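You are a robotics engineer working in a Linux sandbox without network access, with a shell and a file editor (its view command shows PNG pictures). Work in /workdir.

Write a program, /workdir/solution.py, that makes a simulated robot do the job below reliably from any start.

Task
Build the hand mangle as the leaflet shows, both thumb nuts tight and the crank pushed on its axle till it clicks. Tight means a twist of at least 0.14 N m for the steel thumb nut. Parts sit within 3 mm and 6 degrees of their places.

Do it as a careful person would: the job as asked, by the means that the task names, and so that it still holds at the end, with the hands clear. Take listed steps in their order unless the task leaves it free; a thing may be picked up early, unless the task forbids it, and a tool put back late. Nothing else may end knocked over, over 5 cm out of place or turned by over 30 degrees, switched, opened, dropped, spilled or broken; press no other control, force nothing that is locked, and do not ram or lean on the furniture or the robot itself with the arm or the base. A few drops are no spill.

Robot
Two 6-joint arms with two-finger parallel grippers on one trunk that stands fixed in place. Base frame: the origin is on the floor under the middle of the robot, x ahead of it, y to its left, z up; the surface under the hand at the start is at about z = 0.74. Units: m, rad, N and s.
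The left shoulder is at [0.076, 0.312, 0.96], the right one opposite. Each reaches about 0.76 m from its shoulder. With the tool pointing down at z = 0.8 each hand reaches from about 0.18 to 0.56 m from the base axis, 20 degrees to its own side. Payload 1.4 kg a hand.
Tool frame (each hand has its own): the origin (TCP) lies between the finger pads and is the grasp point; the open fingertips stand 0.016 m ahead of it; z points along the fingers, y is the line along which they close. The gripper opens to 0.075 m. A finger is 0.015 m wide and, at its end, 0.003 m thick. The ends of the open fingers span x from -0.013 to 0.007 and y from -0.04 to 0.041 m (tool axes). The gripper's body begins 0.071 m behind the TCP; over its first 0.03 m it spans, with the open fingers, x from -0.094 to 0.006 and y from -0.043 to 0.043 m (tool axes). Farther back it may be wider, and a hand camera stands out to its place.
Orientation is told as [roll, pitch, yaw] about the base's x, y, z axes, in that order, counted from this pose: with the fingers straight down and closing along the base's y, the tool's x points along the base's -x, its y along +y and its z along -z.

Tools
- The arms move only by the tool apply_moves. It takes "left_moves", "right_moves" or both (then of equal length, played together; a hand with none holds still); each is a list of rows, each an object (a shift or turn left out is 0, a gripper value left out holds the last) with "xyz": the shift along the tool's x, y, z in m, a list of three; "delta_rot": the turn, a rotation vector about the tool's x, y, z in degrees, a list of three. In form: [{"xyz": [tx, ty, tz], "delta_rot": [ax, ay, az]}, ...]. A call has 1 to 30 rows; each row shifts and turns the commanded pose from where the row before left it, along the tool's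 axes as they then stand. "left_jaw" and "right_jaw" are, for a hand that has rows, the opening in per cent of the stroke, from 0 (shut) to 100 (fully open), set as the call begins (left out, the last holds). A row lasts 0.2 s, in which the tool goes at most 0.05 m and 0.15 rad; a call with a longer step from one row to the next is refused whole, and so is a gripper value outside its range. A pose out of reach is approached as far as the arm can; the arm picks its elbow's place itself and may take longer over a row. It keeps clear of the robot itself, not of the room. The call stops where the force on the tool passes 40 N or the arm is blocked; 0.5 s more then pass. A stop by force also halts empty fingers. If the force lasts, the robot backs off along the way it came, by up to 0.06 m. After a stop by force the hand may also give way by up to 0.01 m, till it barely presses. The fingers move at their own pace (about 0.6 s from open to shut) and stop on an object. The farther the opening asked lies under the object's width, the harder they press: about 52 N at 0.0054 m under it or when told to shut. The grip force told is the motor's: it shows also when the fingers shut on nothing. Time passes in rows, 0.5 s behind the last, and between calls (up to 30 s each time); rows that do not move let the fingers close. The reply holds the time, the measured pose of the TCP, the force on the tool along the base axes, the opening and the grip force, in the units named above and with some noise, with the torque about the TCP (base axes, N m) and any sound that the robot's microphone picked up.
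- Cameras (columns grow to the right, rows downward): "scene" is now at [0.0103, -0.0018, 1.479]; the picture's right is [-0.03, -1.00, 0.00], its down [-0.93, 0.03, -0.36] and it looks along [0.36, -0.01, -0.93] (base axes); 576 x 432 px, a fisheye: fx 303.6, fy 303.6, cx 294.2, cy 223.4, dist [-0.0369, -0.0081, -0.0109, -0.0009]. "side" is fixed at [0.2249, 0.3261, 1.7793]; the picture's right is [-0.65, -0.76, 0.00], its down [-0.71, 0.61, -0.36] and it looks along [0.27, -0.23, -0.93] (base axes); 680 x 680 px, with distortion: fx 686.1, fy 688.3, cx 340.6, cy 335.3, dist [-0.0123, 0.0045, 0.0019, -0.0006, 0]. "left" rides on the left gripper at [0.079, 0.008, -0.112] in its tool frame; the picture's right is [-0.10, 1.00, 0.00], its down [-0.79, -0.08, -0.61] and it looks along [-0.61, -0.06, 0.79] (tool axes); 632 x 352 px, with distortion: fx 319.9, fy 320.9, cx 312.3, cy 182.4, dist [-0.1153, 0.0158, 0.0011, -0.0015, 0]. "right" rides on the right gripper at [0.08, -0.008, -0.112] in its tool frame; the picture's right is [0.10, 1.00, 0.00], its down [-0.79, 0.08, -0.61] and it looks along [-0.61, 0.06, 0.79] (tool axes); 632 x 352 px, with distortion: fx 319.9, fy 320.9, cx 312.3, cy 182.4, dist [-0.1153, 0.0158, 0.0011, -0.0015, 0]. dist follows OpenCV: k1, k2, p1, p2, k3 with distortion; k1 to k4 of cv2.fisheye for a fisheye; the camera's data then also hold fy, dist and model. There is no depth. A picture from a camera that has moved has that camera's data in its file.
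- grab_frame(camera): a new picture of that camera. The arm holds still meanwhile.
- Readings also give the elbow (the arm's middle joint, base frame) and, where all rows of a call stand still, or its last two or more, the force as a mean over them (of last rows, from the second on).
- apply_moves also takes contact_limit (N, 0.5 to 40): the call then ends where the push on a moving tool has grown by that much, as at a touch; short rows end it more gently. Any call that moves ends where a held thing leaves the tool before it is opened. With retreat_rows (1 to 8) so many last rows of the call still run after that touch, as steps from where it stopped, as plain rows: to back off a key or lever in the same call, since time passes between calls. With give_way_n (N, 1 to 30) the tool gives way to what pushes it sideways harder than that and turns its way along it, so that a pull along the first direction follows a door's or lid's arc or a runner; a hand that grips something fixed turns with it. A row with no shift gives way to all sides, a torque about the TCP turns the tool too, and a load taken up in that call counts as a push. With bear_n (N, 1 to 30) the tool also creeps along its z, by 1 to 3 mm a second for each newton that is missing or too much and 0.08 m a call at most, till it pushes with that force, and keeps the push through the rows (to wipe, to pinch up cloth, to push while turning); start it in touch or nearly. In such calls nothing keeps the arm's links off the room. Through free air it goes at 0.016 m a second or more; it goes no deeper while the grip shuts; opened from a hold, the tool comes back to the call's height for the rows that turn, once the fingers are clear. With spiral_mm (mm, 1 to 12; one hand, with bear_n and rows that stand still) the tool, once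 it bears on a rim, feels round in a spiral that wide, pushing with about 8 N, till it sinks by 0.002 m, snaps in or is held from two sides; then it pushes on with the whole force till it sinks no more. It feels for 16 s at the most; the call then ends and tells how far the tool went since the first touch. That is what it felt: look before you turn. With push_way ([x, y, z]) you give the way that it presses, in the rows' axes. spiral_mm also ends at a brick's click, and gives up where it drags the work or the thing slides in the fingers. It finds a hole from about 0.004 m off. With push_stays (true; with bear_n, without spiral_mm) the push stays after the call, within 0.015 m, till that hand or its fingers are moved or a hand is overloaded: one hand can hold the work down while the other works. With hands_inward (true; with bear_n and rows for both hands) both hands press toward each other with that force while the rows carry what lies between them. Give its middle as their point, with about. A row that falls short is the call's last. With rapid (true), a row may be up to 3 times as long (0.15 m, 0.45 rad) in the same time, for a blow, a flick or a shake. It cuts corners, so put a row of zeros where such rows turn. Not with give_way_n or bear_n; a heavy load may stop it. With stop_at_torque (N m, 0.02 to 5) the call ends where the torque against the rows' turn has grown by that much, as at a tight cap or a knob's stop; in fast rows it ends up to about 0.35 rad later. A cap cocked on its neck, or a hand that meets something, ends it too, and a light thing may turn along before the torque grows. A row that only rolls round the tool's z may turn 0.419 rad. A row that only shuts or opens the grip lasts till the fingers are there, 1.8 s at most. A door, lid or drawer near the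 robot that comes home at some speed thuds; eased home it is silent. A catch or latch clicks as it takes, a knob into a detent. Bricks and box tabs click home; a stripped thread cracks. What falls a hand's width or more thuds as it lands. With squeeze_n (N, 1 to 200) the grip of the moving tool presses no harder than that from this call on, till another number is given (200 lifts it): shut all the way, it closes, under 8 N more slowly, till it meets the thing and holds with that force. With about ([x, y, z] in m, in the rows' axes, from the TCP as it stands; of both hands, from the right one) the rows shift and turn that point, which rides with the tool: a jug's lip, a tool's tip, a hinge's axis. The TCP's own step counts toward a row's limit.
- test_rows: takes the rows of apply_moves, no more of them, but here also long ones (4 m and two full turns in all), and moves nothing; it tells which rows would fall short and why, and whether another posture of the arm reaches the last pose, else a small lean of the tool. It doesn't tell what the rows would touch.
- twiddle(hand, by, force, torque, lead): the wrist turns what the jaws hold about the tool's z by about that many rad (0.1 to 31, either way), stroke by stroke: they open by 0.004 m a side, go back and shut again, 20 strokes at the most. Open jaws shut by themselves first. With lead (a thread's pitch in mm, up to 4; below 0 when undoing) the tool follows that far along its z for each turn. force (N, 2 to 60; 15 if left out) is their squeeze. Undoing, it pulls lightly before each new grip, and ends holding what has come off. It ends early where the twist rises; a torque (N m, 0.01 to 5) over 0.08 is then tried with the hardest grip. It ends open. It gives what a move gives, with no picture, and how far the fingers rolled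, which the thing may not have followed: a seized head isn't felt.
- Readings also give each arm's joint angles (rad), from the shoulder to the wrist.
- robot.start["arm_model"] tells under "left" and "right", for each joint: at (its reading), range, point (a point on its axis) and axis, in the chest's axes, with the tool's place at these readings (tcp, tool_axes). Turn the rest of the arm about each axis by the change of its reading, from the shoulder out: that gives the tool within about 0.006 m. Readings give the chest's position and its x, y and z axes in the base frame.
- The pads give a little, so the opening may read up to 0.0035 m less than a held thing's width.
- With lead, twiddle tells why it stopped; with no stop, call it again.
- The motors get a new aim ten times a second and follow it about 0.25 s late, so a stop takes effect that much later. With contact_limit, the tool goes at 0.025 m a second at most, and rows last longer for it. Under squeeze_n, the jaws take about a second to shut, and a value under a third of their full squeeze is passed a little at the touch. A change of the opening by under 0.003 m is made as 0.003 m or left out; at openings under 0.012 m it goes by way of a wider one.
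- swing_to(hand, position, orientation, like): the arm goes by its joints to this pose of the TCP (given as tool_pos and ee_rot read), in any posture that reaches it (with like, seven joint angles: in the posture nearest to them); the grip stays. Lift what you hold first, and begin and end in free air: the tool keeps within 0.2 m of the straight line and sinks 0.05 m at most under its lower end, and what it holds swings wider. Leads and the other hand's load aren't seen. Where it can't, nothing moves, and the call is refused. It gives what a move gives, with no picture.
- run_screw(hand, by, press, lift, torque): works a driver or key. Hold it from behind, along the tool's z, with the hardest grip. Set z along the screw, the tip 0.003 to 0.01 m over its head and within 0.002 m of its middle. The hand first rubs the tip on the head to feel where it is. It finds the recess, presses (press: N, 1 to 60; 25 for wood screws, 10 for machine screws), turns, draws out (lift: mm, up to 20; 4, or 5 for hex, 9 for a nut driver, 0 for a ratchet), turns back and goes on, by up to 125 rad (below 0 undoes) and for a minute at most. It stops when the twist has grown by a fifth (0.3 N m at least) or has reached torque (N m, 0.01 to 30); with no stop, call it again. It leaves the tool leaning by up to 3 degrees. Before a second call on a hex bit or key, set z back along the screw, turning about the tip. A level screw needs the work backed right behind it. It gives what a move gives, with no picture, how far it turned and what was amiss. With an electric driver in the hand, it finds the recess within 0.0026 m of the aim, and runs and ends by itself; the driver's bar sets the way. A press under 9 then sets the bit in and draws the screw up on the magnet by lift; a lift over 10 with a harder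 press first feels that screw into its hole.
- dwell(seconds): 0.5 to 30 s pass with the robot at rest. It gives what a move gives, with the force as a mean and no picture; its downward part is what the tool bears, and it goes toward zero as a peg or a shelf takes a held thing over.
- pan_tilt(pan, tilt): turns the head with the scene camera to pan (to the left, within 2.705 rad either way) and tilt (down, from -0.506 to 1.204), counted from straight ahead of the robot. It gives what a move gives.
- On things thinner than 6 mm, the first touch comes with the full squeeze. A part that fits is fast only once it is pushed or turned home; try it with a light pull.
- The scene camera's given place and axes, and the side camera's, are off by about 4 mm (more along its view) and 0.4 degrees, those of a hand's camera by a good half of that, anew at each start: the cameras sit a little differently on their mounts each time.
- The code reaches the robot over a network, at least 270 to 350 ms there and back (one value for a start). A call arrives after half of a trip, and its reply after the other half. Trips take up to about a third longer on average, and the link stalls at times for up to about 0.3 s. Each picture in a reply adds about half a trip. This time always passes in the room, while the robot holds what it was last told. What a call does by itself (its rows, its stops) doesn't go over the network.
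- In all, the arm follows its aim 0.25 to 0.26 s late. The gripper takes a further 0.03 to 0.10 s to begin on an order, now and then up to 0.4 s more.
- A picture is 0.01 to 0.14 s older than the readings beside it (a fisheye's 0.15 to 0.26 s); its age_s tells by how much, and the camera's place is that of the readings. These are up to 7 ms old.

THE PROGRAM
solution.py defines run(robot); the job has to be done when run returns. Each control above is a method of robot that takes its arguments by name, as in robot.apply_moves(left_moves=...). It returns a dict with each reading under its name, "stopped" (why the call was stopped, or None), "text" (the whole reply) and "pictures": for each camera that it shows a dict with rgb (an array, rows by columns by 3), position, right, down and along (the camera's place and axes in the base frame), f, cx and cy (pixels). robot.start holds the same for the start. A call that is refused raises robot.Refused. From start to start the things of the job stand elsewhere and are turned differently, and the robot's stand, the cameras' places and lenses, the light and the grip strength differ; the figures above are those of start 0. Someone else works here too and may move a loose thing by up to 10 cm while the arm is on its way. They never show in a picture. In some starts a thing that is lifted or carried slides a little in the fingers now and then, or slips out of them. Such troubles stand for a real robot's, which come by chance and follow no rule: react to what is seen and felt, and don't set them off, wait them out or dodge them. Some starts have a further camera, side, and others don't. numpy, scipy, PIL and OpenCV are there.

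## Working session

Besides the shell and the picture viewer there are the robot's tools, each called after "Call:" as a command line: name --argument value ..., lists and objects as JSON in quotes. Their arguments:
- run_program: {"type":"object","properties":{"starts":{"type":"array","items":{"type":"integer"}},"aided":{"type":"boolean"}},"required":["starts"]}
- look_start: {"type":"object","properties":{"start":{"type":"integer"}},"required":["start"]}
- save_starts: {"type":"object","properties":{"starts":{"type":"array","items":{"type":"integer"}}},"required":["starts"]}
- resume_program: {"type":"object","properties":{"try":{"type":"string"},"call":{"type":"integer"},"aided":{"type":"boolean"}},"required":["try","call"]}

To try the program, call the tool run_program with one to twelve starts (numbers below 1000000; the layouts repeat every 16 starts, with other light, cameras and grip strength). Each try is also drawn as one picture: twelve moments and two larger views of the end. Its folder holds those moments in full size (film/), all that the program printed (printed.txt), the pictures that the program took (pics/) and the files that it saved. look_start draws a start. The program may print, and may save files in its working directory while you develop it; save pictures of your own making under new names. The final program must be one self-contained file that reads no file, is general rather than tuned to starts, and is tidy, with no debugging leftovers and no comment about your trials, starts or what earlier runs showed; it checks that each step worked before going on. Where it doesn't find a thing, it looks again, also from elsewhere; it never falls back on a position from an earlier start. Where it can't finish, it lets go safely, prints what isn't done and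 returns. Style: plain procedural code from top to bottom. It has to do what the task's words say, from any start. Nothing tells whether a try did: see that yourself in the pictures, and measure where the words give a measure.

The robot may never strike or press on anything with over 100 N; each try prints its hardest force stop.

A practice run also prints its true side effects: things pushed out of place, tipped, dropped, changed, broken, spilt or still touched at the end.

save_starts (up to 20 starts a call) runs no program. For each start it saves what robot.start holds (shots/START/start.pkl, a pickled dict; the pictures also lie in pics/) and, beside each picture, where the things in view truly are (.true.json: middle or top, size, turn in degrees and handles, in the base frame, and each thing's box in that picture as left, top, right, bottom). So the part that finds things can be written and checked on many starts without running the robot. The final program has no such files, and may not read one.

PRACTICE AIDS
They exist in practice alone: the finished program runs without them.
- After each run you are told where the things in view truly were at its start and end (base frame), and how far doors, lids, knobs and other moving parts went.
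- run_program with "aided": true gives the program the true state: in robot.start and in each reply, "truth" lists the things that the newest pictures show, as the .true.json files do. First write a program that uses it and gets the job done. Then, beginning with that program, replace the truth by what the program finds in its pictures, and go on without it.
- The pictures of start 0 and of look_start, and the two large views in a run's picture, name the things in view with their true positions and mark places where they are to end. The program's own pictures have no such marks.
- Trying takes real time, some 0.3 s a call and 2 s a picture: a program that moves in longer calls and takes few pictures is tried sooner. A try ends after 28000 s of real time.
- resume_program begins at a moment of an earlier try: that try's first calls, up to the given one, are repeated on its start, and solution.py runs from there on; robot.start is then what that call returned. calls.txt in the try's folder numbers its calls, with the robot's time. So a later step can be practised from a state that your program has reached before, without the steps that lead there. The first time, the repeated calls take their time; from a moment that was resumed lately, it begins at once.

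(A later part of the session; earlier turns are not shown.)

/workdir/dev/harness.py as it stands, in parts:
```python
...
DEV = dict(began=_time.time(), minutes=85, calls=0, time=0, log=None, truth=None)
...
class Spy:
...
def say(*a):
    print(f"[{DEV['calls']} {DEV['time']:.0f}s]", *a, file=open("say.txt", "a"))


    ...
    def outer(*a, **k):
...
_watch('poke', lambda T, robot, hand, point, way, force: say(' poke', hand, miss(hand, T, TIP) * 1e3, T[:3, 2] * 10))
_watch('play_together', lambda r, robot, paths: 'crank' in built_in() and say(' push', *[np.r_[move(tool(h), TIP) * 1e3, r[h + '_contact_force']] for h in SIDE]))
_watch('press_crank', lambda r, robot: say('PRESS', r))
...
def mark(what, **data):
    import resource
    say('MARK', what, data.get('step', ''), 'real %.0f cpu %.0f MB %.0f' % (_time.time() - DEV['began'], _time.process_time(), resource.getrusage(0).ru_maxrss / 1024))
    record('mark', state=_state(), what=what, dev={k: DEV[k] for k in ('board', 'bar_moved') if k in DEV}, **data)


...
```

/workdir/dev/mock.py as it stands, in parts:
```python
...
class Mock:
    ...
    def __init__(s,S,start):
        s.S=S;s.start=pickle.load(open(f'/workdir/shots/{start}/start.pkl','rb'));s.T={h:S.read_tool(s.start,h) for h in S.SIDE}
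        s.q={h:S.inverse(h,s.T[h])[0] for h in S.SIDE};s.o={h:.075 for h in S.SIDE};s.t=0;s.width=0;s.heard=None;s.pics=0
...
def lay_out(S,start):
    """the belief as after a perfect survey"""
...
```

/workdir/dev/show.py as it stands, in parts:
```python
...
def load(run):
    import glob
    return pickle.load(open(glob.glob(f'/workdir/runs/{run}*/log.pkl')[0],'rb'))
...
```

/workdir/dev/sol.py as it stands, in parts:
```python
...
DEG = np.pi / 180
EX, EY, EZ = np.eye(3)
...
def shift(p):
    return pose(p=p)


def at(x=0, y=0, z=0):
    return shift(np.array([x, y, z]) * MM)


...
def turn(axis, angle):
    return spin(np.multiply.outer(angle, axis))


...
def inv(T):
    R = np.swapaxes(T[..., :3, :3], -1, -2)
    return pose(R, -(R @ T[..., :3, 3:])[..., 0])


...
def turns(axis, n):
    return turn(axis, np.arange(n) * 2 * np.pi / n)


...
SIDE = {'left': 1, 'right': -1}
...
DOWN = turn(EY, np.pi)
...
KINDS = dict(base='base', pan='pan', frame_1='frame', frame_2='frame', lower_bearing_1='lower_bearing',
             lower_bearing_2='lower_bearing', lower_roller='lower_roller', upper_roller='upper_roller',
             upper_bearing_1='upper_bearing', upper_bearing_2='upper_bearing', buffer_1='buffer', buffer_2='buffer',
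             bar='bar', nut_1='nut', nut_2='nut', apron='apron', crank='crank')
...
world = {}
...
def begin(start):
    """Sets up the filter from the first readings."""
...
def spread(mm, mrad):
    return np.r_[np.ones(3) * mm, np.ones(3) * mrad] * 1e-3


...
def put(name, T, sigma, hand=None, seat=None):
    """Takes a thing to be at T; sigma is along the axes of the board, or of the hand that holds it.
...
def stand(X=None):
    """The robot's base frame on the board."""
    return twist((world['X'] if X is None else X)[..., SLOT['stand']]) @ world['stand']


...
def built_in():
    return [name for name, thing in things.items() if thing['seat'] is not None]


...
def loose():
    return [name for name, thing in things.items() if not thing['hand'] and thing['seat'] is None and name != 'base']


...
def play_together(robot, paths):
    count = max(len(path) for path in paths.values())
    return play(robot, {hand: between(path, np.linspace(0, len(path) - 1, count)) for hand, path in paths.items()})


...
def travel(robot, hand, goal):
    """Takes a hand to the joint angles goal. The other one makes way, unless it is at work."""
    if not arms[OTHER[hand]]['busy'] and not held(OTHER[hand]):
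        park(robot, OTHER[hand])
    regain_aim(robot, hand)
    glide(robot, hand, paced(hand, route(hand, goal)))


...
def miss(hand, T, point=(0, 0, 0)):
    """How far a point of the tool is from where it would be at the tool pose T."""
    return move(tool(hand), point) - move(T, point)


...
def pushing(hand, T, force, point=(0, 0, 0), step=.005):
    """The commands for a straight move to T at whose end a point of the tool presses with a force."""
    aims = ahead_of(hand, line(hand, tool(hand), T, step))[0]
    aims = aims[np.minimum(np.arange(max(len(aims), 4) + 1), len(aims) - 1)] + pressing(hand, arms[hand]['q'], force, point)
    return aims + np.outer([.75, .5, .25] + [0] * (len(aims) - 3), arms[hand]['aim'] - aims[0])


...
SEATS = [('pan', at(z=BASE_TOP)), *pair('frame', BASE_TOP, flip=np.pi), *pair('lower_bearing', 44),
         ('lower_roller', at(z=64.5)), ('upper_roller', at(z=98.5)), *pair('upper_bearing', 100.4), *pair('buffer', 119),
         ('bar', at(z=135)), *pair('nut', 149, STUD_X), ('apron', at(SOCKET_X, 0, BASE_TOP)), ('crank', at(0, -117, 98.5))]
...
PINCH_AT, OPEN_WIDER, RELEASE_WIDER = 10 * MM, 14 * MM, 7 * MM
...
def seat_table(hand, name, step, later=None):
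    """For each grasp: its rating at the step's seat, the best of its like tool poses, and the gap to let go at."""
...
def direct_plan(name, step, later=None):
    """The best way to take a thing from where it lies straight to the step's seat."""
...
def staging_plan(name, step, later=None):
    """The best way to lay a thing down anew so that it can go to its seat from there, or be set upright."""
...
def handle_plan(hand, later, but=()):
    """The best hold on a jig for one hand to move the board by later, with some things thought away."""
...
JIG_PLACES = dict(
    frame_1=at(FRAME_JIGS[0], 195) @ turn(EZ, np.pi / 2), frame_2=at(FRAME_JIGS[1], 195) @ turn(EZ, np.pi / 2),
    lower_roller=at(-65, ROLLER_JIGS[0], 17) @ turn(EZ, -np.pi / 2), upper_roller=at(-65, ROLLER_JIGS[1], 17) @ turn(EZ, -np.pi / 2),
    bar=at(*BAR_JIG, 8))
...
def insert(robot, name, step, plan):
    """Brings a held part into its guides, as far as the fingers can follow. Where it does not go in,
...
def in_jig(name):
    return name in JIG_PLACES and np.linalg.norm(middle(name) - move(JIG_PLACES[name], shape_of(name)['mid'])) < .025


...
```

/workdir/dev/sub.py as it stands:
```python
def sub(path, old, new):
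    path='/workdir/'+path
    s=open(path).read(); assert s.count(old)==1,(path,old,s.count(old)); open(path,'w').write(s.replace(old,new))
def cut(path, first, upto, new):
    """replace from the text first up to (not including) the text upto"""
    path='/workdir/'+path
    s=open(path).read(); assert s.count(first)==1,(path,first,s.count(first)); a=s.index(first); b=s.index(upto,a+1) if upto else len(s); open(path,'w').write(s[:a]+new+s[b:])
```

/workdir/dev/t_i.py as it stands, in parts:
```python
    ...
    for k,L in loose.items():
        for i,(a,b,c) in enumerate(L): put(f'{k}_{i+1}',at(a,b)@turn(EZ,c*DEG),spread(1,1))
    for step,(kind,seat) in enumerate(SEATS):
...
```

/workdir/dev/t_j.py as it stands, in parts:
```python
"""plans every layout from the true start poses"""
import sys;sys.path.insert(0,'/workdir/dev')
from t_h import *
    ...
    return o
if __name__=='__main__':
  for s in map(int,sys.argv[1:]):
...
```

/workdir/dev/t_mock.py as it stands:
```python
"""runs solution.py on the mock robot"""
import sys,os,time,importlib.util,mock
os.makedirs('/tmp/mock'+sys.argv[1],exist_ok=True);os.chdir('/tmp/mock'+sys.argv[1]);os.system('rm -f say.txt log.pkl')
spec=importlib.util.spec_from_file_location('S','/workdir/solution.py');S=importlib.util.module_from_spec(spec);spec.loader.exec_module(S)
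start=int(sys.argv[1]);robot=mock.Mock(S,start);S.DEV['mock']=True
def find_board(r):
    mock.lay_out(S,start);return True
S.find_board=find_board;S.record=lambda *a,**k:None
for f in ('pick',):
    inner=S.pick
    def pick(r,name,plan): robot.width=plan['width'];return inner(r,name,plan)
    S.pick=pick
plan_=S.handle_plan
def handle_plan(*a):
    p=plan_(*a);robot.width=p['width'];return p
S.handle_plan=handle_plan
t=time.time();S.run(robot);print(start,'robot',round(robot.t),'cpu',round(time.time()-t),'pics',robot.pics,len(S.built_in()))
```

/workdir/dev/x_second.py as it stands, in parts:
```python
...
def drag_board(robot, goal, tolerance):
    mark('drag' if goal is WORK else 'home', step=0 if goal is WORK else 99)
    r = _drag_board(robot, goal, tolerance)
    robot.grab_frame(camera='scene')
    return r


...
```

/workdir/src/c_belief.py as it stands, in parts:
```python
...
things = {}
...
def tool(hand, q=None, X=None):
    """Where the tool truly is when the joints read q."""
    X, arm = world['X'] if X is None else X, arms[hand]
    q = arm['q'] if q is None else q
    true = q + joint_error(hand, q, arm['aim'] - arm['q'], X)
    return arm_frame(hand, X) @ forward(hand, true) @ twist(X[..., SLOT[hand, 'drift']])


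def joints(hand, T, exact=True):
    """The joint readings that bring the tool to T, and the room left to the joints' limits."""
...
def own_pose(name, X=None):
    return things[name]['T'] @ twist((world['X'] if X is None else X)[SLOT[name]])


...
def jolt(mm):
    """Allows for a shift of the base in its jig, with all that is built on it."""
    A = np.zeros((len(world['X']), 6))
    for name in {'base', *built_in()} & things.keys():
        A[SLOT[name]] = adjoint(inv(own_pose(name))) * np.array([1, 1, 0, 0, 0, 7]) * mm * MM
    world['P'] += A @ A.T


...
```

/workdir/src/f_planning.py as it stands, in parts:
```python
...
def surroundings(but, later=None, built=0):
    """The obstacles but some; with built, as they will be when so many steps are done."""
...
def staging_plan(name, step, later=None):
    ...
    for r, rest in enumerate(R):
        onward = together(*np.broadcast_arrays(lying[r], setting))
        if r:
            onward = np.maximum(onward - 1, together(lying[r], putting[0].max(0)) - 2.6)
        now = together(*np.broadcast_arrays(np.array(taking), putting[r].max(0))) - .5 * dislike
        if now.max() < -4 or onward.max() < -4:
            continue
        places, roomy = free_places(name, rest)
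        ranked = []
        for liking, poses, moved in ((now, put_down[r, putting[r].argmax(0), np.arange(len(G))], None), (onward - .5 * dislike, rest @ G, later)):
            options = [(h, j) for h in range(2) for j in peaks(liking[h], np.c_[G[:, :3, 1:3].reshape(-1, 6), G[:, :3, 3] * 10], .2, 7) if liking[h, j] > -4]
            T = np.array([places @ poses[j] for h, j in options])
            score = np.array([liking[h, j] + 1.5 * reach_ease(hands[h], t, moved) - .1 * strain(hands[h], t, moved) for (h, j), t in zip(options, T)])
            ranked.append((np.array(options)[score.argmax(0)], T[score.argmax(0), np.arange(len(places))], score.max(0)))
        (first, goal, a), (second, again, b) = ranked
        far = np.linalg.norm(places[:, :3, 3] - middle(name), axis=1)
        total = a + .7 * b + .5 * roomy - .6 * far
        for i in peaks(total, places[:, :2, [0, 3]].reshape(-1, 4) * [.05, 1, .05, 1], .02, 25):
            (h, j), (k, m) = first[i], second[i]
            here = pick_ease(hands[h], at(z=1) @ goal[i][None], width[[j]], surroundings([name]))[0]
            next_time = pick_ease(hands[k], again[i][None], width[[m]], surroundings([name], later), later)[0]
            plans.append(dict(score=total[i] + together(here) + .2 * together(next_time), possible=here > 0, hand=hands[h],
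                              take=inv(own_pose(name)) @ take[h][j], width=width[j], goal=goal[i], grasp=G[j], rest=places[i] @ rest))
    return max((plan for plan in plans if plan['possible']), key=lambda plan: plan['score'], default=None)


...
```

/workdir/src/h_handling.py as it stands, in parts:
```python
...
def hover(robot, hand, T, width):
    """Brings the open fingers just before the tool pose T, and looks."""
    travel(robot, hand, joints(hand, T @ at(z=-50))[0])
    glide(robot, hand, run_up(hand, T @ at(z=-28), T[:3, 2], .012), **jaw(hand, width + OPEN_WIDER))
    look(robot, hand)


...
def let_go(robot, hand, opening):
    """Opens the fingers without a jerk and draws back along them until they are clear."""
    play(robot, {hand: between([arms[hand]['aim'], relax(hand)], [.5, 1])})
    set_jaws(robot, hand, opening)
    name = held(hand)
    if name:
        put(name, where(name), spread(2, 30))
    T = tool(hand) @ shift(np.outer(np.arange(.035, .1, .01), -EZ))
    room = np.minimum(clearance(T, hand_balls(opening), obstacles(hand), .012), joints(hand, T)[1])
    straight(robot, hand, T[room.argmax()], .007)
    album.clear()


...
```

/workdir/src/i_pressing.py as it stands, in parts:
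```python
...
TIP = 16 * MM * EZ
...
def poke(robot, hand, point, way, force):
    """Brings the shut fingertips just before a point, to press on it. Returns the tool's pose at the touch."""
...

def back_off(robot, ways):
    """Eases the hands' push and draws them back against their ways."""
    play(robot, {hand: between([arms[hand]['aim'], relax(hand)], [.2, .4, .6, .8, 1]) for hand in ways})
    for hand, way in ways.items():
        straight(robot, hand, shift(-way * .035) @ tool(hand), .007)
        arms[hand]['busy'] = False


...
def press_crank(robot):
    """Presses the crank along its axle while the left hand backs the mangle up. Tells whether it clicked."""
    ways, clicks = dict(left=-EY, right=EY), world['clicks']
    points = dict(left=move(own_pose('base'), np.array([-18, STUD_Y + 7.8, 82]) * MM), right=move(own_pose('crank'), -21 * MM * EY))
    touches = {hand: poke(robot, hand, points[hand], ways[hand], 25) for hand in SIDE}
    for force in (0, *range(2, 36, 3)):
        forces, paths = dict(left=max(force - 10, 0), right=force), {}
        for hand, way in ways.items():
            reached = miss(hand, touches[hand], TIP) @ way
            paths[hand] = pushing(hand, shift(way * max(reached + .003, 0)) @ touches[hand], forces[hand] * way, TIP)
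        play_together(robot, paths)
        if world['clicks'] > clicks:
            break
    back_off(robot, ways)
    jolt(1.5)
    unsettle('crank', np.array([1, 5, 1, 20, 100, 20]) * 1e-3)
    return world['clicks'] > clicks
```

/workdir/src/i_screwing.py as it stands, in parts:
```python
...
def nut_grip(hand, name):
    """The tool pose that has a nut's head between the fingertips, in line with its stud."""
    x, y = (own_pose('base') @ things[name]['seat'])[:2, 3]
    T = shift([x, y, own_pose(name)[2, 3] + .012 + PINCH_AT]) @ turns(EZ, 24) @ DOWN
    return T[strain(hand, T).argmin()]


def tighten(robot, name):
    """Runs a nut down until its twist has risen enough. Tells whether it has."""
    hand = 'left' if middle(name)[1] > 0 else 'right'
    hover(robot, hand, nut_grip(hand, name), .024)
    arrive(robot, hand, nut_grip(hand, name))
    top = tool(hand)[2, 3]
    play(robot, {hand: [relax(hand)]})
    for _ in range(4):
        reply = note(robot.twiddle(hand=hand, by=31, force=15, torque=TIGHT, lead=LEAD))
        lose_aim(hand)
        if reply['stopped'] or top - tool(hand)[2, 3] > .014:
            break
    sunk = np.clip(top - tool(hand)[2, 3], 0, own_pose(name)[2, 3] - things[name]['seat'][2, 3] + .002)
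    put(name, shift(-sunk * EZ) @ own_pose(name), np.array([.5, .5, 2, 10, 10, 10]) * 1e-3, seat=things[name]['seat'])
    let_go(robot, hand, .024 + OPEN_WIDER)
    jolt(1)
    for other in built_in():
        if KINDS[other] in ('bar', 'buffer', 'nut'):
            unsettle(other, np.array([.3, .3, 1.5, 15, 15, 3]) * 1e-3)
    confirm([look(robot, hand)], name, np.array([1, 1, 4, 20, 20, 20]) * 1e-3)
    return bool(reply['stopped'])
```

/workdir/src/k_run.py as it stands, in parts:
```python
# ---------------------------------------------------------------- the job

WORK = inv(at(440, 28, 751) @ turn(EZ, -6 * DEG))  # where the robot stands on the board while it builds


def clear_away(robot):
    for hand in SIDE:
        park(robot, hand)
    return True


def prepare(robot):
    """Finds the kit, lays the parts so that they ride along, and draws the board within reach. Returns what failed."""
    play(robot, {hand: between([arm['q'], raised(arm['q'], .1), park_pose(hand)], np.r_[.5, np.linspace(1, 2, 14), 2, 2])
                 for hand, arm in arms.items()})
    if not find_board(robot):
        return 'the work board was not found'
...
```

```bash
cd /workdir && cat > dev/t_h.py <<'E'
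"""feasibility for a board pose: jig parts, seats, handles"""
import sys,time;sys.path.insert(0,'/workdir/dev')
from sol import *
import sol,mock,pickle
np.set_printoptions(precision=2,suppress=True,linewidth=200)
def setup(start):
    begin(pickle.load(open(f'/workdir/shots/{start}/start.pkl','rb')));mock.lay_out(sol,start);world['home']=stand()
if __name__=='__main__':
  for x,y,yaw in eval(sys.argv[1]):
    W=inv(at(x,y,751)@turn(EZ,yaw*DEG));setup(0);later=stand()@inv(W)
    hs=[handle_plan(h,later,[n for n in loose() if not in_jig(n)])['score'] for h in SIDE]
    world['stand']=W;out=[];t=time.time()
    for k,L in dict(lower_bearing=[(-110,100,40),(-120,-60,-70)],upper_bearing=[(-150,200,10),(-120,30,80)],buffer=[(-100,150,0),(-150,-330,0)],nut=[(-70,-180,0),(-200,-300,0)]).items():
        for i,(a,b,c) in enumerate(L): put(f'{k}_{i+1}',at(a,b)@turn(EZ,c*DEG),spread(1,1))
    for step,(kind,seat) in enumerate(SEATS):
        name=[n for n in KINDS if KINDS[n]==kind and n not in built_in()][0]
        s='%s '%kind[:1+6*('_' in kind)]+'/'.join('%.1f'%max(seat_table(h,name,step)[0].max(),-.1) for h in SIDE)
        if name in JIG_PLACES or name in('crank','pan','apron'):
            p=direct_plan(name,step);s+='(%s %.2f)'%(p['hand'][0],max(p['score'],-1))
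        put(name,seat,spread(1,1),seat=seat);out.append(s.replace('-0.1','-'))
    print(x,y,yaw,'handles',np.array(hs),' '.join(out),flush=True)
E
./mk >/dev/null; cd dev; (python3 t_h.py "[(440,28,-6),(420,28,-6),(410,28,-6),(400,28,-6),(390,28,-6)]" > /tmp/a.txt &  python3 t_h.py "[(420,20,-3),(410,20,-3),(410,40,-3),(410,20,0),(410,45,-6)]" > /tmp/b.txt; wait); cat /tmp/a.txt /tmp/b.txt
```

```text
440 28 -6 handles [1.3 1.3] p 0.9/0.5(r 0.67) f 1.0/1.0(l 1.27) f 1.0/1.0(l 1.23) lower_b 1.0/1.0 lower_b 0.9/1.0 lower_r 1.0/1.0(l 1.28) upper_r 1.0/1.0(l 1.09) upper_b 0.9/0.8 upper_b 0.9/0.9 b 1.0/0.9 b 0.9/1.0 b 1.0/1.0(r 1.28) n 0.5/- n -/0.8 a 1.0/1.0(r 1.10) c 0.8/0.8(l 1.09)
420 28 -6 handles [1.3 1.3] p 0.9/0.9(r 0.95) f 1.0/1.0(l 1.27) f 1.0/1.0(l 1.24) lower_b 1.0/1.0 lower_b 0.9/1.0 lower_r 1.0/1.0(l 1.28) upper_r 1.0/1.0(l 0.95) upper_b 0.9/0.8 upper_b 0.9/0.9 b 1.0/0.9 b 1.0/1.0 b 1.0/1.0(r 1.28) n 0.8/- n -/0.8 a 1.0/1.0(r 1.10) c 0.8/0.8(l 1.09)
410 28 -6 handles [1.3 1.3] p 0.9/0.9(r 0.96) f 1.0/1.0(l 1.27) f 1.0/1.0(l 1.24) lower_b 1.0/1.0 lower_b 0.9/1.0 lower_r 1.0/1.0(l 1.28) upper_r 1.0/1.0(l 1.00) upper_b 0.9/0.8 upper_b 0.9/0.9 b 1.0/0.9 b 1.0/1.0 b 1.0/1.0(l 1.23) n 0.8/- n -/0.8 a 1.0/1.0(r 1.10) c 0.8/0.8(l 1.09)
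400 28 -6 handles [1.3 1.3] p 0.9/0.9(r 0.96) f 1.0/1.0(l 1.27) f 1.0/1.0(l 1.24) lower_b 1.0/1.0 lower_b 0.9/1.0 lower_r 1.0/1.0(l 1.28) upper_r 1.0/1.0(l 0.96) upper_b 0.9/0.8 upper_b 0.9/0.9 b 1.0/0.9 b 1.0/1.0 b 1.0/1.0(l 0.98) n 0.8/- n -/0.8 a 1.0/1.0(r 1.10) c 0.8/0.8(l 1.09)
390 28 -6 handles [1.3 1.3] p 0.9/0.9(r 0.96) f 1.0/1.0(l 1.27) f 1.0/1.0(l 1.24) lower_b 1.0/1.0 lower_b 0.9/1.0 lower_r 1.0/1.0(l 1.28) upper_r 1.0/1.0(l 0.92) upper_b 0.9/0.8 upper_b 0.9/0.9 b 1.0/0.9 b 1.0/1.0 b 1.0/1.0(l -1.00) n 0.8/- n -/0.8 a 1.0/1.0(r 1.13) c 0.8/0.8(l 1.09)
420 20 -3 handles [1.3 1.3] p 0.9/0.9(r 0.96) f 1.0/1.0(l 1.26) f 1.0/1.0(l 1.22) lower_b 1.0/1.0 lower_b 0.9/1.0 lower_r 1.0/1.0(l 1.28) upper_r 1.0/1.0(l 0.89) upper_b 0.9/0.8 upper_b 0.9/0.9 b 1.0/0.9 b 0.9/1.0 b 1.0/1.0(l 1.28) n 0.8/- n -/0.8 a 1.0/1.0(r 1.10) c 0.8/0.8(l 1.09)
410 20 -3 handles [1.3 1.3] p 0.9/0.9(r 0.96) f 1.0/1.0(l 1.27) f 1.0/1.0(l 1.24) lower_b 1.0/1.0 lower_b 0.9/1.0 lower_r 1.0/1.0(l 1.28) upper_r 1.0/1.0(l 0.80) upper_b 0.9/0.8 upper_b 0.9/0.9 b 1.0/0.9 b 1.0/1.0 b 1.0/1.0(l 1.23) n 0.8/- n -/0.8 a 1.0/1.0(r 1.10) c 0.8/0.8(l 1.09)
410 40 -3 handles [1.3 1.3] p 0.9/0.9(r 0.95) f 1.0/1.0(l 1.27) f 1.0/1.0(l 1.24) lower_b 1.0/1.0 lower_b 0.9/1.0 lower_r 1.0/1.0(l 1.28) upper_r 1.0/1.0(l 0.92) upper_b 0.9/0.8 upper_b 0.9/0.9 b 1.0/0.9 b 1.0/1.0 b 1.0/1.0(l 1.23) n 0.8/- n -/0.8 a 1.0/1.0(r 1.10) c 0.8/0.8(l 1.09)
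410 20 0 handles [1.3 1.3] p 0.9/0.9(r 0.96) f 1.0/1.0(l 1.27) f 1.0/1.0(l 1.22) lower_b 1.0/1.0 lower_b 0.9/1.0 lower_r 1.0/1.0(l 1.29) upper_r 1.0/1.0(l 0.58) upper_b 0.9/0.8 upper_b 0.9/0.9 b 1.0/1.0 b 0.9/1.0 b 1.0/1.0(l 1.28) n 0.8/- n -/0.8 a 1.0/1.0(r 1.10) c 0.8/0.8(l 1.09)
410 45 -6 handles [1.3 1.3] p 0.9/0.6(r 0.74) f 1.0/1.0(l 1.28) f 1.0/1.0(l 1.24) lower_b 1.0/1.0 lower_b 0.9/1.0 lower_r 1.0/1.0(l 1.28) upper_r 1.0/1.0(l 1.11) upper_b 0.9/0.8 upper_b 0.9/0.9 b 1.0/0.9 b 1.0/1.0 b 1.0/1.0(l 1.22) n 0.8/- n -/0.8 a 1.0/1.0(r 1.10) c 0.8/0.8(l 1.09)
```

```bash
cd /workdir/dev && cat > /tmp/e1.py <<'E'
from sub import *
sub('src/k_run.py','at(440, 28, 751)','at(420, 28, 751)')
sub('src/h_handling.py','''    travel(robot, hand, joints(hand, T @ at(z=-50))[0])
''','''    q, room = joints(hand, T @ shift(np.outer([.05, .043, .036], -EZ)))
    travel(robot, hand, q[np.minimum(room, .03).argmax()])
''')
sub('src/h_handling.py','''    T = tool(hand) @ shift(np.outer(np.arange(.035, .1, .01), -EZ))
''','''    T = tool(hand) @ shift(np.outer([*np.arange(.035, .1, .01), .028, .02], -EZ))
''')
cut('src/i_pressing.py','''    touches = {hand: poke(robot, hand, points''','''    back_off(robot, ways)
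    jolt(1.5)''','''    limits = dict(left=.009, right=(own_pose('base') @ things['crank']['seat'] - own_pose('crank'))[1, 3] + .011)
    touches = {hand: poke(robot, hand, points[hand], ways[hand], 25) for hand in SIDE}
    for force in (0, *range(2, 36, 3)):
        forces, paths = dict(left=max(force - 10, 0), right=force), {}
        for hand, way in ways.items():
            reached = miss(hand, touches[hand], TIP) @ way
            paths[hand] = pushing(hand, shift(way * max(reached + .002, 0)) @ touches[hand], forces[hand] * way, TIP)
        play_together(robot, paths)
        if world['clicks'] > clicks or any(miss(hand, touches[hand], TIP) @ way > limits[hand] for hand, way in ways.items()):
            break
''')
cut('src/i_screwing.py','''    """The tool pose that has a nut's head''','''def tighten''','''    """The tool pose that has a nut's head between the fingertips, in line with its stud, with the wrist wound back."""
    x, y = (own_pose('base') @ things[name]['seat'])[:2, 3]
    T = shift([x, y, own_pose(name)[2, 3] + .012 + PINCH_AT]) @ turns(EZ, 36) @ DOWN
    return T[np.abs(joints(hand, T)[0][:, 5] - 1.5 * SIDE[hand]).argmin()]


''')
sub('dev/harness.py',"lambda r, robot, paths: 'crank' in built_in() and say(","lambda r, robot, paths: 'crank' in built_in() and not DEV.get('homing') and say(")
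sub('dev/harness.py',"    mark('drag' if goal is WORK","    DEV['homing'] = goal is not WORK\n    mark('drag' if goal is WORK")
E
PYTHONPATH=. python3 /tmp/e1.py; cd ..; ./mk dev/harness.py dev/x_second.py; cd dev; (python3 t_mock.py 3 & python3 t_mock.py 6; wait); grep "RELEASE\|GAVE\|Stopped\|not sit\|STAGE\|wind\|TIGHT\|PRESS\|push\|PLAN" /tmp/mock3/say.txt /tmp/mock6/say.txt -h | cut -c1-160
```

```text
2631 solution.py
3 robot 1528 cpu 159 pics 170 16
6 robot 1707 cpu 170 pics 192 16
[28 50s] STAGE apron [  95.4 -310.5   27.8] up [0. 0. 1.] ('right', 6.4, array([  56., -298.,    0.]), array([0., 0., 1.]), 25, 25)
[42 80s] STAGE buffer_1 [-248.9   58.3    8. ] up [-0.  0.  1.] ('left', 6.6, array([-168.,  150.,    0.]), array([0., 0., 1.]), 0, 0)
[57 114s] STAGE buffer_2 [-278.6 -168.4   -2.9] up [-0.  0. -1.] ('right', 5.4, array([-200., -170.,    0.]), array([0., 0., 1.]), 0, 0)
[104 0s] PLAN 0 pan right score 0.96 w 56 drop 0.003 lean 10 10
[126 261s]  RELEASE pan True 1.1 None
[126 261s] PLAN 1 frame_1 left score 1.27 w 16 drop 0.0 lean 20 20
[157 331s]  RELEASE frame_1 True 0.6 None
[157 331s] PLAN 2 frame_2 left score 1.24 w 16 drop 0.0 lean 30 30
[185 389s]  RELEASE frame_2 True 0.6 None
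[185 389s] PLAN 3 lower_bearing_2 left score -5.22 w 26 drop 0.022 lean 20 20
[185 389s] STAGE lower_bearing_2 [-232.7  302.8    9.1] up [-0.  0.  1.] ('left', 6.6, array([-200.,  214.,    0.]), array([0., 0., 1.]), 20, 20)
[200 424s] PLAN 3 lower_bearing_2 right score 1.06 w 26 drop 0.0 lean 40 40
[229 488s]  RELEASE lower_bearing_2 True 0.4 None
[229 488s] PLAN 4 lower_bearing_1 left score 0.82 w 26 drop 0.01 lean 50 50
[252 538s]  RELEASE lower_bearing_1 True 0.9 None
[252 538s] PLAN 5 lower_roller left score 1.28 w 34 drop 0.0 lean 10 14
[277 590s]  RELEASE lower_roller True 2.0 None
[277 590s] PLAN 6 upper_roller left score 1.02 w 34 drop 0.0 lean 10 41
[298 636s]  RELEASE upper_roller True 0.8 None
[298 636s] PLAN 7 upper_bearing_1 left score 1.05 w 26 drop 0.007 lean 0 0
[328 697s]  RELEASE upper_bearing_1 True 1.3 None
[328 697s] PLAN 8 upper_bearing_2 right score 1.04 w 26 drop 0.007 lean 0 0
[357 763s]  RELEASE upper_bearing_2 True 1.6 None
[357 763s] PLAN 9 buffer_1 left score 1.20 w 20 drop 0.0 lean 0 0
[380 811s]  RELEASE buffer_1 True 1.3 None
[380 811s] PLAN 10 buffer_2 left score 0.74 w 20 drop 0.0 lean 50 50
[402 861s]  RELEASE buffer_2 True 1.9 None
[402 861s] PLAN 11 bar right score 1.28 w 54 drop 0.0 lean 20 20
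[425 910s]  RELEASE bar True 1.6 None
[425 910s] PLAN 12 nut_2 left score 0.85 w 24 drop 0.008 lean 0 0
[445 965s]  wind -1 roll 2.04 [-3.8  2.9  5.2]
[447 974s]  wind 1 roll -1.72 [-4.8 -5.9 -3.9]
[452 979s]  RELEASE nut_2 True 1.8 None
[452 979s] PLAN 13 nut_1 right score 1.16 w 24 drop 0.008 lean 0 0
[465 1017s]  wind -1 roll -1.87 [-3.8 -2.2  6.3]
[467 1025s]  wind 1 roll 1.87 [ 2.1 -7.  -2.4]
[471 1030s]  RELEASE nut_1 True 1.6 None
[482 1092s] TIGHTEN nut_1 True None None
[494 1157s] TIGHTEN nut_2 True None None
[506 1222s] TIGHTEN nut_1 True None None
[518 1286s] TIGHTEN nut_2 True None None
[518 1286s] PLAN 14 apron right score 1.12 w 40 drop 0.0 lean 28 28
[544 1338s]  RELEASE apron True 0.3 None
[544 1338s] PLAN 15 crank left score 1.04 w 7 drop 0.008 lean 20 50
[566 1386s]  RELEASE crank True 2.3 None
[575 1414s]  push [-18.1 104.3  82.    0.    0.    0. ] [  -3.4 -142.4   97.6    0.     0.     0. ]
[576 1416s]  push [-18.1 102.3  82.    0.    0.    0. ] [  -6.  -137.6   98.4    0.     0.     0. ]
[577 1418s]  push [-18.1 100.2  82.    0.    0.    0. ] [  -9.6 -128.1  100.8    0.     0.     0. ]
[578 1420s]  push [-18.1  98.2  82.    0.    0.    0. ] [ -12.  -114.5  102.8    0.     0.     0. ]
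[581 1426s] PRESS False
[589 1446s]  push [-18.2 104.4  82.    0.    0.    0. ] [  -3.4 -142.3   97.6    0.     0.     0. ]
[590 1448s]  push [-18.2 102.3  82.    0.    0.    0. ] [  -5.8 -137.3   98.6    0.     0.     0. ]
[591 1450s]  push [-18.2 100.3  82.    0.    0.    0. ] [ -10.1 -127.9  100.5    0.     0.     0. ]
[592 1452s]  push [-18.2  98.3  82.    0.    0.    0. ] [ -13.1 -114.3  102.2    0.     0.     0. ]
[595 1458s] PRESS False
[610 1499s]  push [-91.1 343.1  10.    0.    0.    0. ] [  26.2 -248.    18.1    0.     0.     0. ]
[611 1501s]  push [-96.4 339.7   9.6   0.    0.    0. ] [  11.1 -254.6   11.7    0.     0.     0. ]
[612 1503s]  push [-109.3  336.8    8.1    0.     0.     0. ] [  -4.  -256.7    7.3    0.     0.     0. ]
[613 1505s]  push [-117.   333.3    7.3    0.     0.     0. ] [  -7.5 -257.6    6.5    0.     0.     0. ]
[614 1508s]  push [-122.9  333.5    7.     0.     0.     0. ] [  -7.4 -257.     6.9    0.     0.     0. ]
[28 51s] STAGE apron [  -8.5 -208.7   27.8] up [0. 0. 1.] ('right', 6.4, array([-104., -170.,    0.]), array([0., 0., 1.]), 30, 30)
[42 77s] STAGE lower_bearing_2 [-247.6   47.2    9.1] up [-0.  0.  1.] ('left', 5.3, array([-136.,  150.,    0.]), array([0., 0., 1.]), 10, 10)
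[57 113s] STAGE nut_1 [-187.5 -399.5    1.1] up [-1.  0.  0.] ('right', 4.6, array([-172.2, -322.6,   12. ]), array([-1.,  0.,  0.]), 0, 0)
[72 149s] STAGE nut_1 [-168.  -329.8   12. ] up [-1.  0. -0.] ('right', 4.8, array([-207.4, -325.8,   12. ]), array([-1.,  0.,  0.]), 0, 0)
[86 177s] STAGE nut_1 [-199.9 -329.9   12. ] up [-1. -0. -0.] ('right', 4.8, array([-207.4, -325.8,   12. ]), array([-1.,  0.,  0.]), 0, 0)
[100 202s] STAGE nut_1 [-200.  -329.9   12. ] up [-1. -0. -0.] ('right', 4.8, array([-207.4, -325.8,   12. ]), array([-1.,  0.,  0.]), 0, 0)
[114 226s] STAGE nut_1 [-199.9 -329.9   12. ] up [-1. -0. -0.] ('right', 4.8, array([-207.4, -325.8,   12. ]), array([-1.,  0.,  0.]), 0, 0)
[128 251s] STAGE buffer_1 [-261.9 -235.9   -2.8] up [-0.  0.  1.] ('right', 4.9, array([-200., -266.,    0.]), array([0., 0., 1.]), 10, 10)
[142 279s] STAGE nut_1 [-199.8 -329.9   12. ] up [-1. -0. -0.] ('right', 6.1, array([ -40., -330.,    0.]), array([0., 0., 1.]), 20, 50)
[188 0s] PLAN 0 pan right score 0.80 w 56 drop 0.003 lean 10 10
[209 416s]  RELEASE pan True 0.8 None
[209 416s] PLAN 1 frame_1 left score 1.27 w 16 drop 0.0 lean 20 20
[239 483s]  RELEASE frame_1 True 0.5 None
[239 483s] PLAN 2 frame_2 left score 1.24 w 16 drop 0.0 lean 30 30
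[267 544s]  RELEASE frame_2 True 1.1 None
[267 544s] PLAN 3 lower_bearing_2 left score 1.06 w 26 drop 0.0 lean 40 40
[293 601s]  RELEASE lower_bearing_2 True 0.5 None
[293 601s] PLAN 4 lower_bearing_1 right score 1.05 w 26 drop 0.0 lean 0 0
[318 656s]  RELEASE lower_bearing_1 True 1.5 None
[318 656s] PLAN 5 lower_roller left score 1.28 w 34 drop 0.0 lean 10 14
[344 709s]  RELEASE lower_roller True 1.7 None
[344 709s] PLAN 6 upper_roller left score 1.00 w 34 drop 0.0 lean 10 41
[365 755s]  RELEASE upper_roller True 1.0 None
[365 755s] PLAN 7 upper_bearing_1 left score 1.05 w 26 drop 0.007 lean 0 0
[395 817s]  RELEASE upper_bearing_1 True 1.2 None
[395 817s] PLAN 8 upper_bearing_2 right score 0.98 w 26 drop 0.007 lean 0 0
[424 881s]  RELEASE upper_bearing_2 True 2.1 None
[424 881s] PLAN 9 buffer_1 left score -5.23 w 20 drop 0.0 lean 40 40
[424 881s] STAGE buffer_1 [-200.  -265.8    7.8] up [-0.  0.  1.] ('right', 5.0, array([-168. , -258. ,   10.1]), array([-1.,  0.,  0.]), 30, 50)
[439 917s] PLAN 9 buffer_1 right score 0.86 w 20 drop 0.0 lean 20 70
[459 961s]  RELEASE buffer_1 True 1.0 None
[459 961s] PLAN 10 buffer_2 right score 1.20 w 20 drop 0.0 lean 10 10
[480 1006s]  RELEASE buffer_2 True 2.0 None
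[480 1006s] PLAN 11 bar right score 1.28 w 54 drop 0.0 lean 20 20
[502 1051s]  RELEASE bar True 1.8 None
[502 1051s] PLAN 12 nut_1 right score -6.00 w 24 drop 0.0 lean 10 10
[502 1051s] STAGE nut_1 [ -40.9 -329.     7.8] up [ 0. -0.  1.] ('right', 6.6, array([-136., -106.,    0.]), array([0., 0., 1.]), 0, 0)
[517 1087s] PLAN 12 nut_1 left score 1.11 w 24 drop 0.008 lean 0 0
[535 1134s]  wind -1 roll 2.05 [-4.2  3.1  6.5]
[537 1143s]  wind 1 roll -1.72 [-4.5 -6.5 -2.7]
[542 1148s]  RELEASE nut_1 True 1.6 None
[542 1148s] PLAN 13 nut_2 right score 1.15 w 24 drop 0.008 lean 0 0
[559 1193s]  wind -1 roll -1.91 [-4.1 -2.1  6.5]
[561 1202s]  wind 1 roll 1.83 [ 2.5 -7.3 -2.4]
[566 1207s]  RELEASE nut_2 True 1.6 None
[577 1271s] TIGHTEN nut_1 True None None
[589 1336s] TIGHTEN nut_2 True None None
[601 1401s] TIGHTEN nut_1 True None None
[613 1466s] TIGHTEN nut_2 True None None
[613 1466s] PLAN 14 apron right score 1.07 w 40 drop 0.0 lean 29 29
[635 1509s]  RELEASE apron True 0.3 None
[635 1509s] PLAN 15 crank left score 1.08 w 7 drop 0.008 lean 30 30
[658 1559s]  RELEASE crank True 2.2 None
[666 1585s]  push [-19.7 103.2  82.    0.    0.    0. ] [  -3.6 -143.2   97.9    0.     0.     0. ]
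[667 1586s]  push [-19.7 101.2  82.    0.    0.    0. ] [  -6.1 -138.2   98.9    0.     0.     0. ]
[668 1588s]  push [-19.7  99.2  82.    0.    0.    0. ] [ -10.7 -128.5  100.7    0.     0.     0. ]
[671 1595s] PRESS False
[679 1615s]  push [-19.7 103.3  82.    0.    0.    0. ] [  -3.6 -143.2   97.9    0.     0.     0. ]
[680 1617s]  push [-19.7 101.3  82.    0.    0.    0. ] [  -6.1 -138.2   98.9    0.     0.     0. ]
[681 1619s]  push [-19.7  99.3  82.    0.    0.    0. ] [ -10.6 -128.5  100.7    0.     0.     0. ]
[682 1621s]  push [-19.7  97.2  82.    0.    0.    0. ] [ -13.8 -114.3  102.4    0.     0.     0. ]
[685 1628s] PRESS False
[700 1669s]  push [-91.6 259.3   9.8   0.    0.    0. ] [  24.7 -264.2   21.5    0.     0.     0. ]
[701 1671s]  push [-99.  257.8   9.1   0.    0.    0. ] [  12.7 -267.5   16.1    0.     0.     0. ]
[702 1673s]  push [-107.5  260.9    7.9    0.     0.     0. ] [  -4.3 -265.     9.6    0.     0.     0. ]
[703 1675s]  push [-112.  263.    7.    0.    0.    0.] [  -9.1 -264.2    8.     0.     0.     0. ]
[704 1678s]  push [-114.2  264.1    6.7    0.     0.     0. ] [  -9.5 -264.5    8.5    0.     0.     0. ]
[705 1680s]  push [-115.2  264.9    6.6    0.     0.     0. ] [ -10.  -265.1    8.9    0.     0.     0. ]
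[706 1682s]  push [-115.4  264.6    6.7    0.     0.     0. ] [ -10.8 -265.9    9.2    0.     0.     0. ]
[707 1684s]  push [-115.6  264.1    6.8    0.     0.     0. ] [ -12.3 -266.7    9.7    0.     0.     0. ]
[708 1686s]  push [-115.8  264.3    7.     0.     0.     0. ] [ -15.6 -267.3   10.     0.     0.     0. ]Traceback (most recent call last):
  File "/tmp/e1.py", line 30, in <module>
    sub('dev/harness.py',"    mark('drag' if goal is WORK","    DEV['homing'] = goal is not WORK\n    mark('drag' if goal is WORK")
    ~~~^^^^^^^^^^^^^^^^^^^^^^^^^^^^^^^^^^^^^^^^^^^^^^^^^^^^^^^^^^^^^^^^^^^^^^^^^^^^^^^^^^^^^^^^^^^^^^^^^^^^^^^^^^^^^^^^^^^^^^^^^^^^
  File "/workdir/dev/sub.py", line 3, in sub
    s=open(path).read(); assert s.count(old)==1,(path,old,s.count(old)); open(path,'w').write(s.replace(old,new))
                                ^^^^^^^^^^^^^^^
AssertionError: ('/workdir/dev/harness.py', "    mark('drag' if goal is WORK", 0)
```

```bash
cd /workdir/dev && cat > /tmp/e1.py <<'E'
from sub import *
sub('dev/x_second.py',"    mark('drag' if goal is WORK","    DEV['homing'] = goal is not WORK\n    mark('drag' if goal is WORK")
E
PYTHONPATH=. python3 /tmp/e1.py; cat > t_s.py <<'E'
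from t_h import *
setup(6);later=stand()@inv(WORK)
put('apron',at(-104,-170)@turn(EZ,1),spread(1,1))
name='nut_1'
for yaw in (0,.5,1,1.57,2.5):
  put(name,at(-200,-330,12)@turn(EZ,yaw)@turn(EY,np.pi/2)@at(z=-8),spread(1,1))
  t=time.time();p=staging_plan(name,13,later)
  print(yaw,p['score'],p['rest'][:3,3]*1e3,p['rest'][2,:3],p['take'][:3,2],p['goal'][:3,2],time.time()-t)
E
python3 t_s.py
```

```text
0 4.82998075618203 [-207.36 -325.75   12.  ] [-1.  0.  0.] [1. 0. 0.] [ 0. -0. -1.] 0.7372937202453613
0.5 4.8300398741351565 [-207.36 -325.75   12.  ] [-1.  0.  0.] [ 1. -0.  0.] [ 0. -0. -1.] 0.6703341007232666
1 4.830121415472544 [-207.36 -325.75   12.  ] [-1.  0.  0.] [ 1. -0.  0.] [ 0. -0. -1.] 0.6754024028778076
1.57 4.828751180638767 [-207.36 -325.75   12.  ] [-1.  0.  0.] [ 0.98  0.   -0.17] [-0.15  0.09 -0.98] 0.7017767429351807
2.5 6.533423067440762 [-168. -298.    0.] [0. 0. 1.] [ 0.5  -0.   -0.87] [ 0.    0.5  -0.87] 0.7211461067199707
```

```bash
cd /workdir/dev && cat > /tmp/e1.py <<'E'
from sub import *
sub('src/f_planning.py',"""        ranked = []
        for liking, poses, moved in ((now, put_down[r, putting[r].argmax(0), np.arange(len(G))], None), (onward - .5 * dislike, rest @ G, later)):
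""","""        ranked, then = [], None if r else later
        for liking, poses, moved in ((now, put_down[r, putting[r].argmax(0), np.arange(len(G))], None), (onward - .5 * dislike, rest @ G, then)):
""")
sub('src/f_planning.py',"surroundings([name], later), later)[0]\n            plans","surroundings([name], then), then)[0]\n            plans")
E
PYTHONPATH=. python3 /tmp/e1.py; cd ..; ./mk; cd dev; cat > t_s.py <<'E'
from t_h import *
setup(6);later=stand()@inv(WORK)
put('apron',at(-104,-170)@turn(EZ,1),spread(1,1))
name='nut_1'
for yaw in (0,.5,1,1.57,2.5,3.5,4.5,5.5):
  put(name,at(-200,-330,12)@turn(EZ,yaw)@turn(EY,np.pi/2)@at(z=-8),spread(1,1))
  for k in range(3):
    t=time.time();p=staging_plan(name,13,later)
    print(yaw,k,'%.2f'%p['score'],p['rest'][:3,3]*1e3,p['rest'][2,:3],p['take'][:3,2],p['goal'][:3,2])
    put(name,p['rest'],spread(1,1))
    if p['rest'][2,2]>.9:break
E
python3 t_s.py
```

```text
2432 solution.py
0 0 4.78 [-200.  -289.5   12. ] [-1.  0.  0.] [1. 0. 0.] [-0. -0. -1.]
0 1 4.85 [-200. -298.    0.] [0. 0. 1.] [ 0.77 -0.   -0.64] [ 0.77 -0.   -0.64]
0.5 0 4.78 [-200.  -289.5   12. ] [-1.  0.  0.] [ 1. -0.  0.] [-0. -0. -1.]
0.5 1 4.85 [-200. -298.    0.] [0. 0. 1.] [ 0.77 -0.   -0.64] [ 0.77 -0.   -0.64]
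1 0 4.80 [-192.64 -334.25   12.  ] [-1.  0.  0.] [ 1. -0.  0.] [-0.  0. -1.]
1 1 6.53 [-168. -298.    0.] [0. 0. 1.] [ 0.5  -0.   -0.87] [ 0.    0.5  -0.87]
1.57 0 4.80 [-192.64 -334.25   12.  ] [-1.  0.  0.] [ 1. -0.  0.] [-0.  0. -1.]
1.57 1 6.53 [-168. -298.    0.] [0. 0. 1.] [ 0.5  -0.   -0.87] [ 0.    0.5  -0.87]
2.5 0 6.53 [-168. -298.    0.] [0. 0. 1.] [ 0.5  -0.   -0.87] [ 0.    0.5  -0.87]
3.5 0 6.55 [-168. -330.    0.] [0. 0. 1.] [ 0.34  0.   -0.94] [-0.17  0.3  -0.94]
4.5 0 4.80 [-192.64 -334.25   12.  ] [-1.  0.  0.] [1. 0. 0.] [-0.  0. -1.]
4.5 1 6.53 [-168. -298.    0.] [0. 0. 1.] [ 0.5  -0.   -0.87] [ 0.    0.5  -0.87]
5.5 0 4.78 [-200.  -289.5   12. ] [-1.  0.  0.] [1. 0. 0.] [-0. -0. -1.]
5.5 1 4.85 [-200. -298.    0.] [0. 0. 1.] [ 0.77 -0.   -0.64] [ 0.77 -0.   -0.64]
```

```bash
cd /workdir && ./mk dev/harness.py dev/x_second.py && free -m && df -h . | tail -1 && ls -d */ && du -sh runs 2>/dev/null
```

```text
2632 solution.py
               total        used        free      shared  buff/cache   available
Mem:            3984         364        3563          13         283        3619
Swap:              0           0           0
/dev/vda        252G  5.1G   77G   7% /
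__pycache__/
dev/
pics/
runs/
shots/
src/
start0/
v/
3.6G	runs
```

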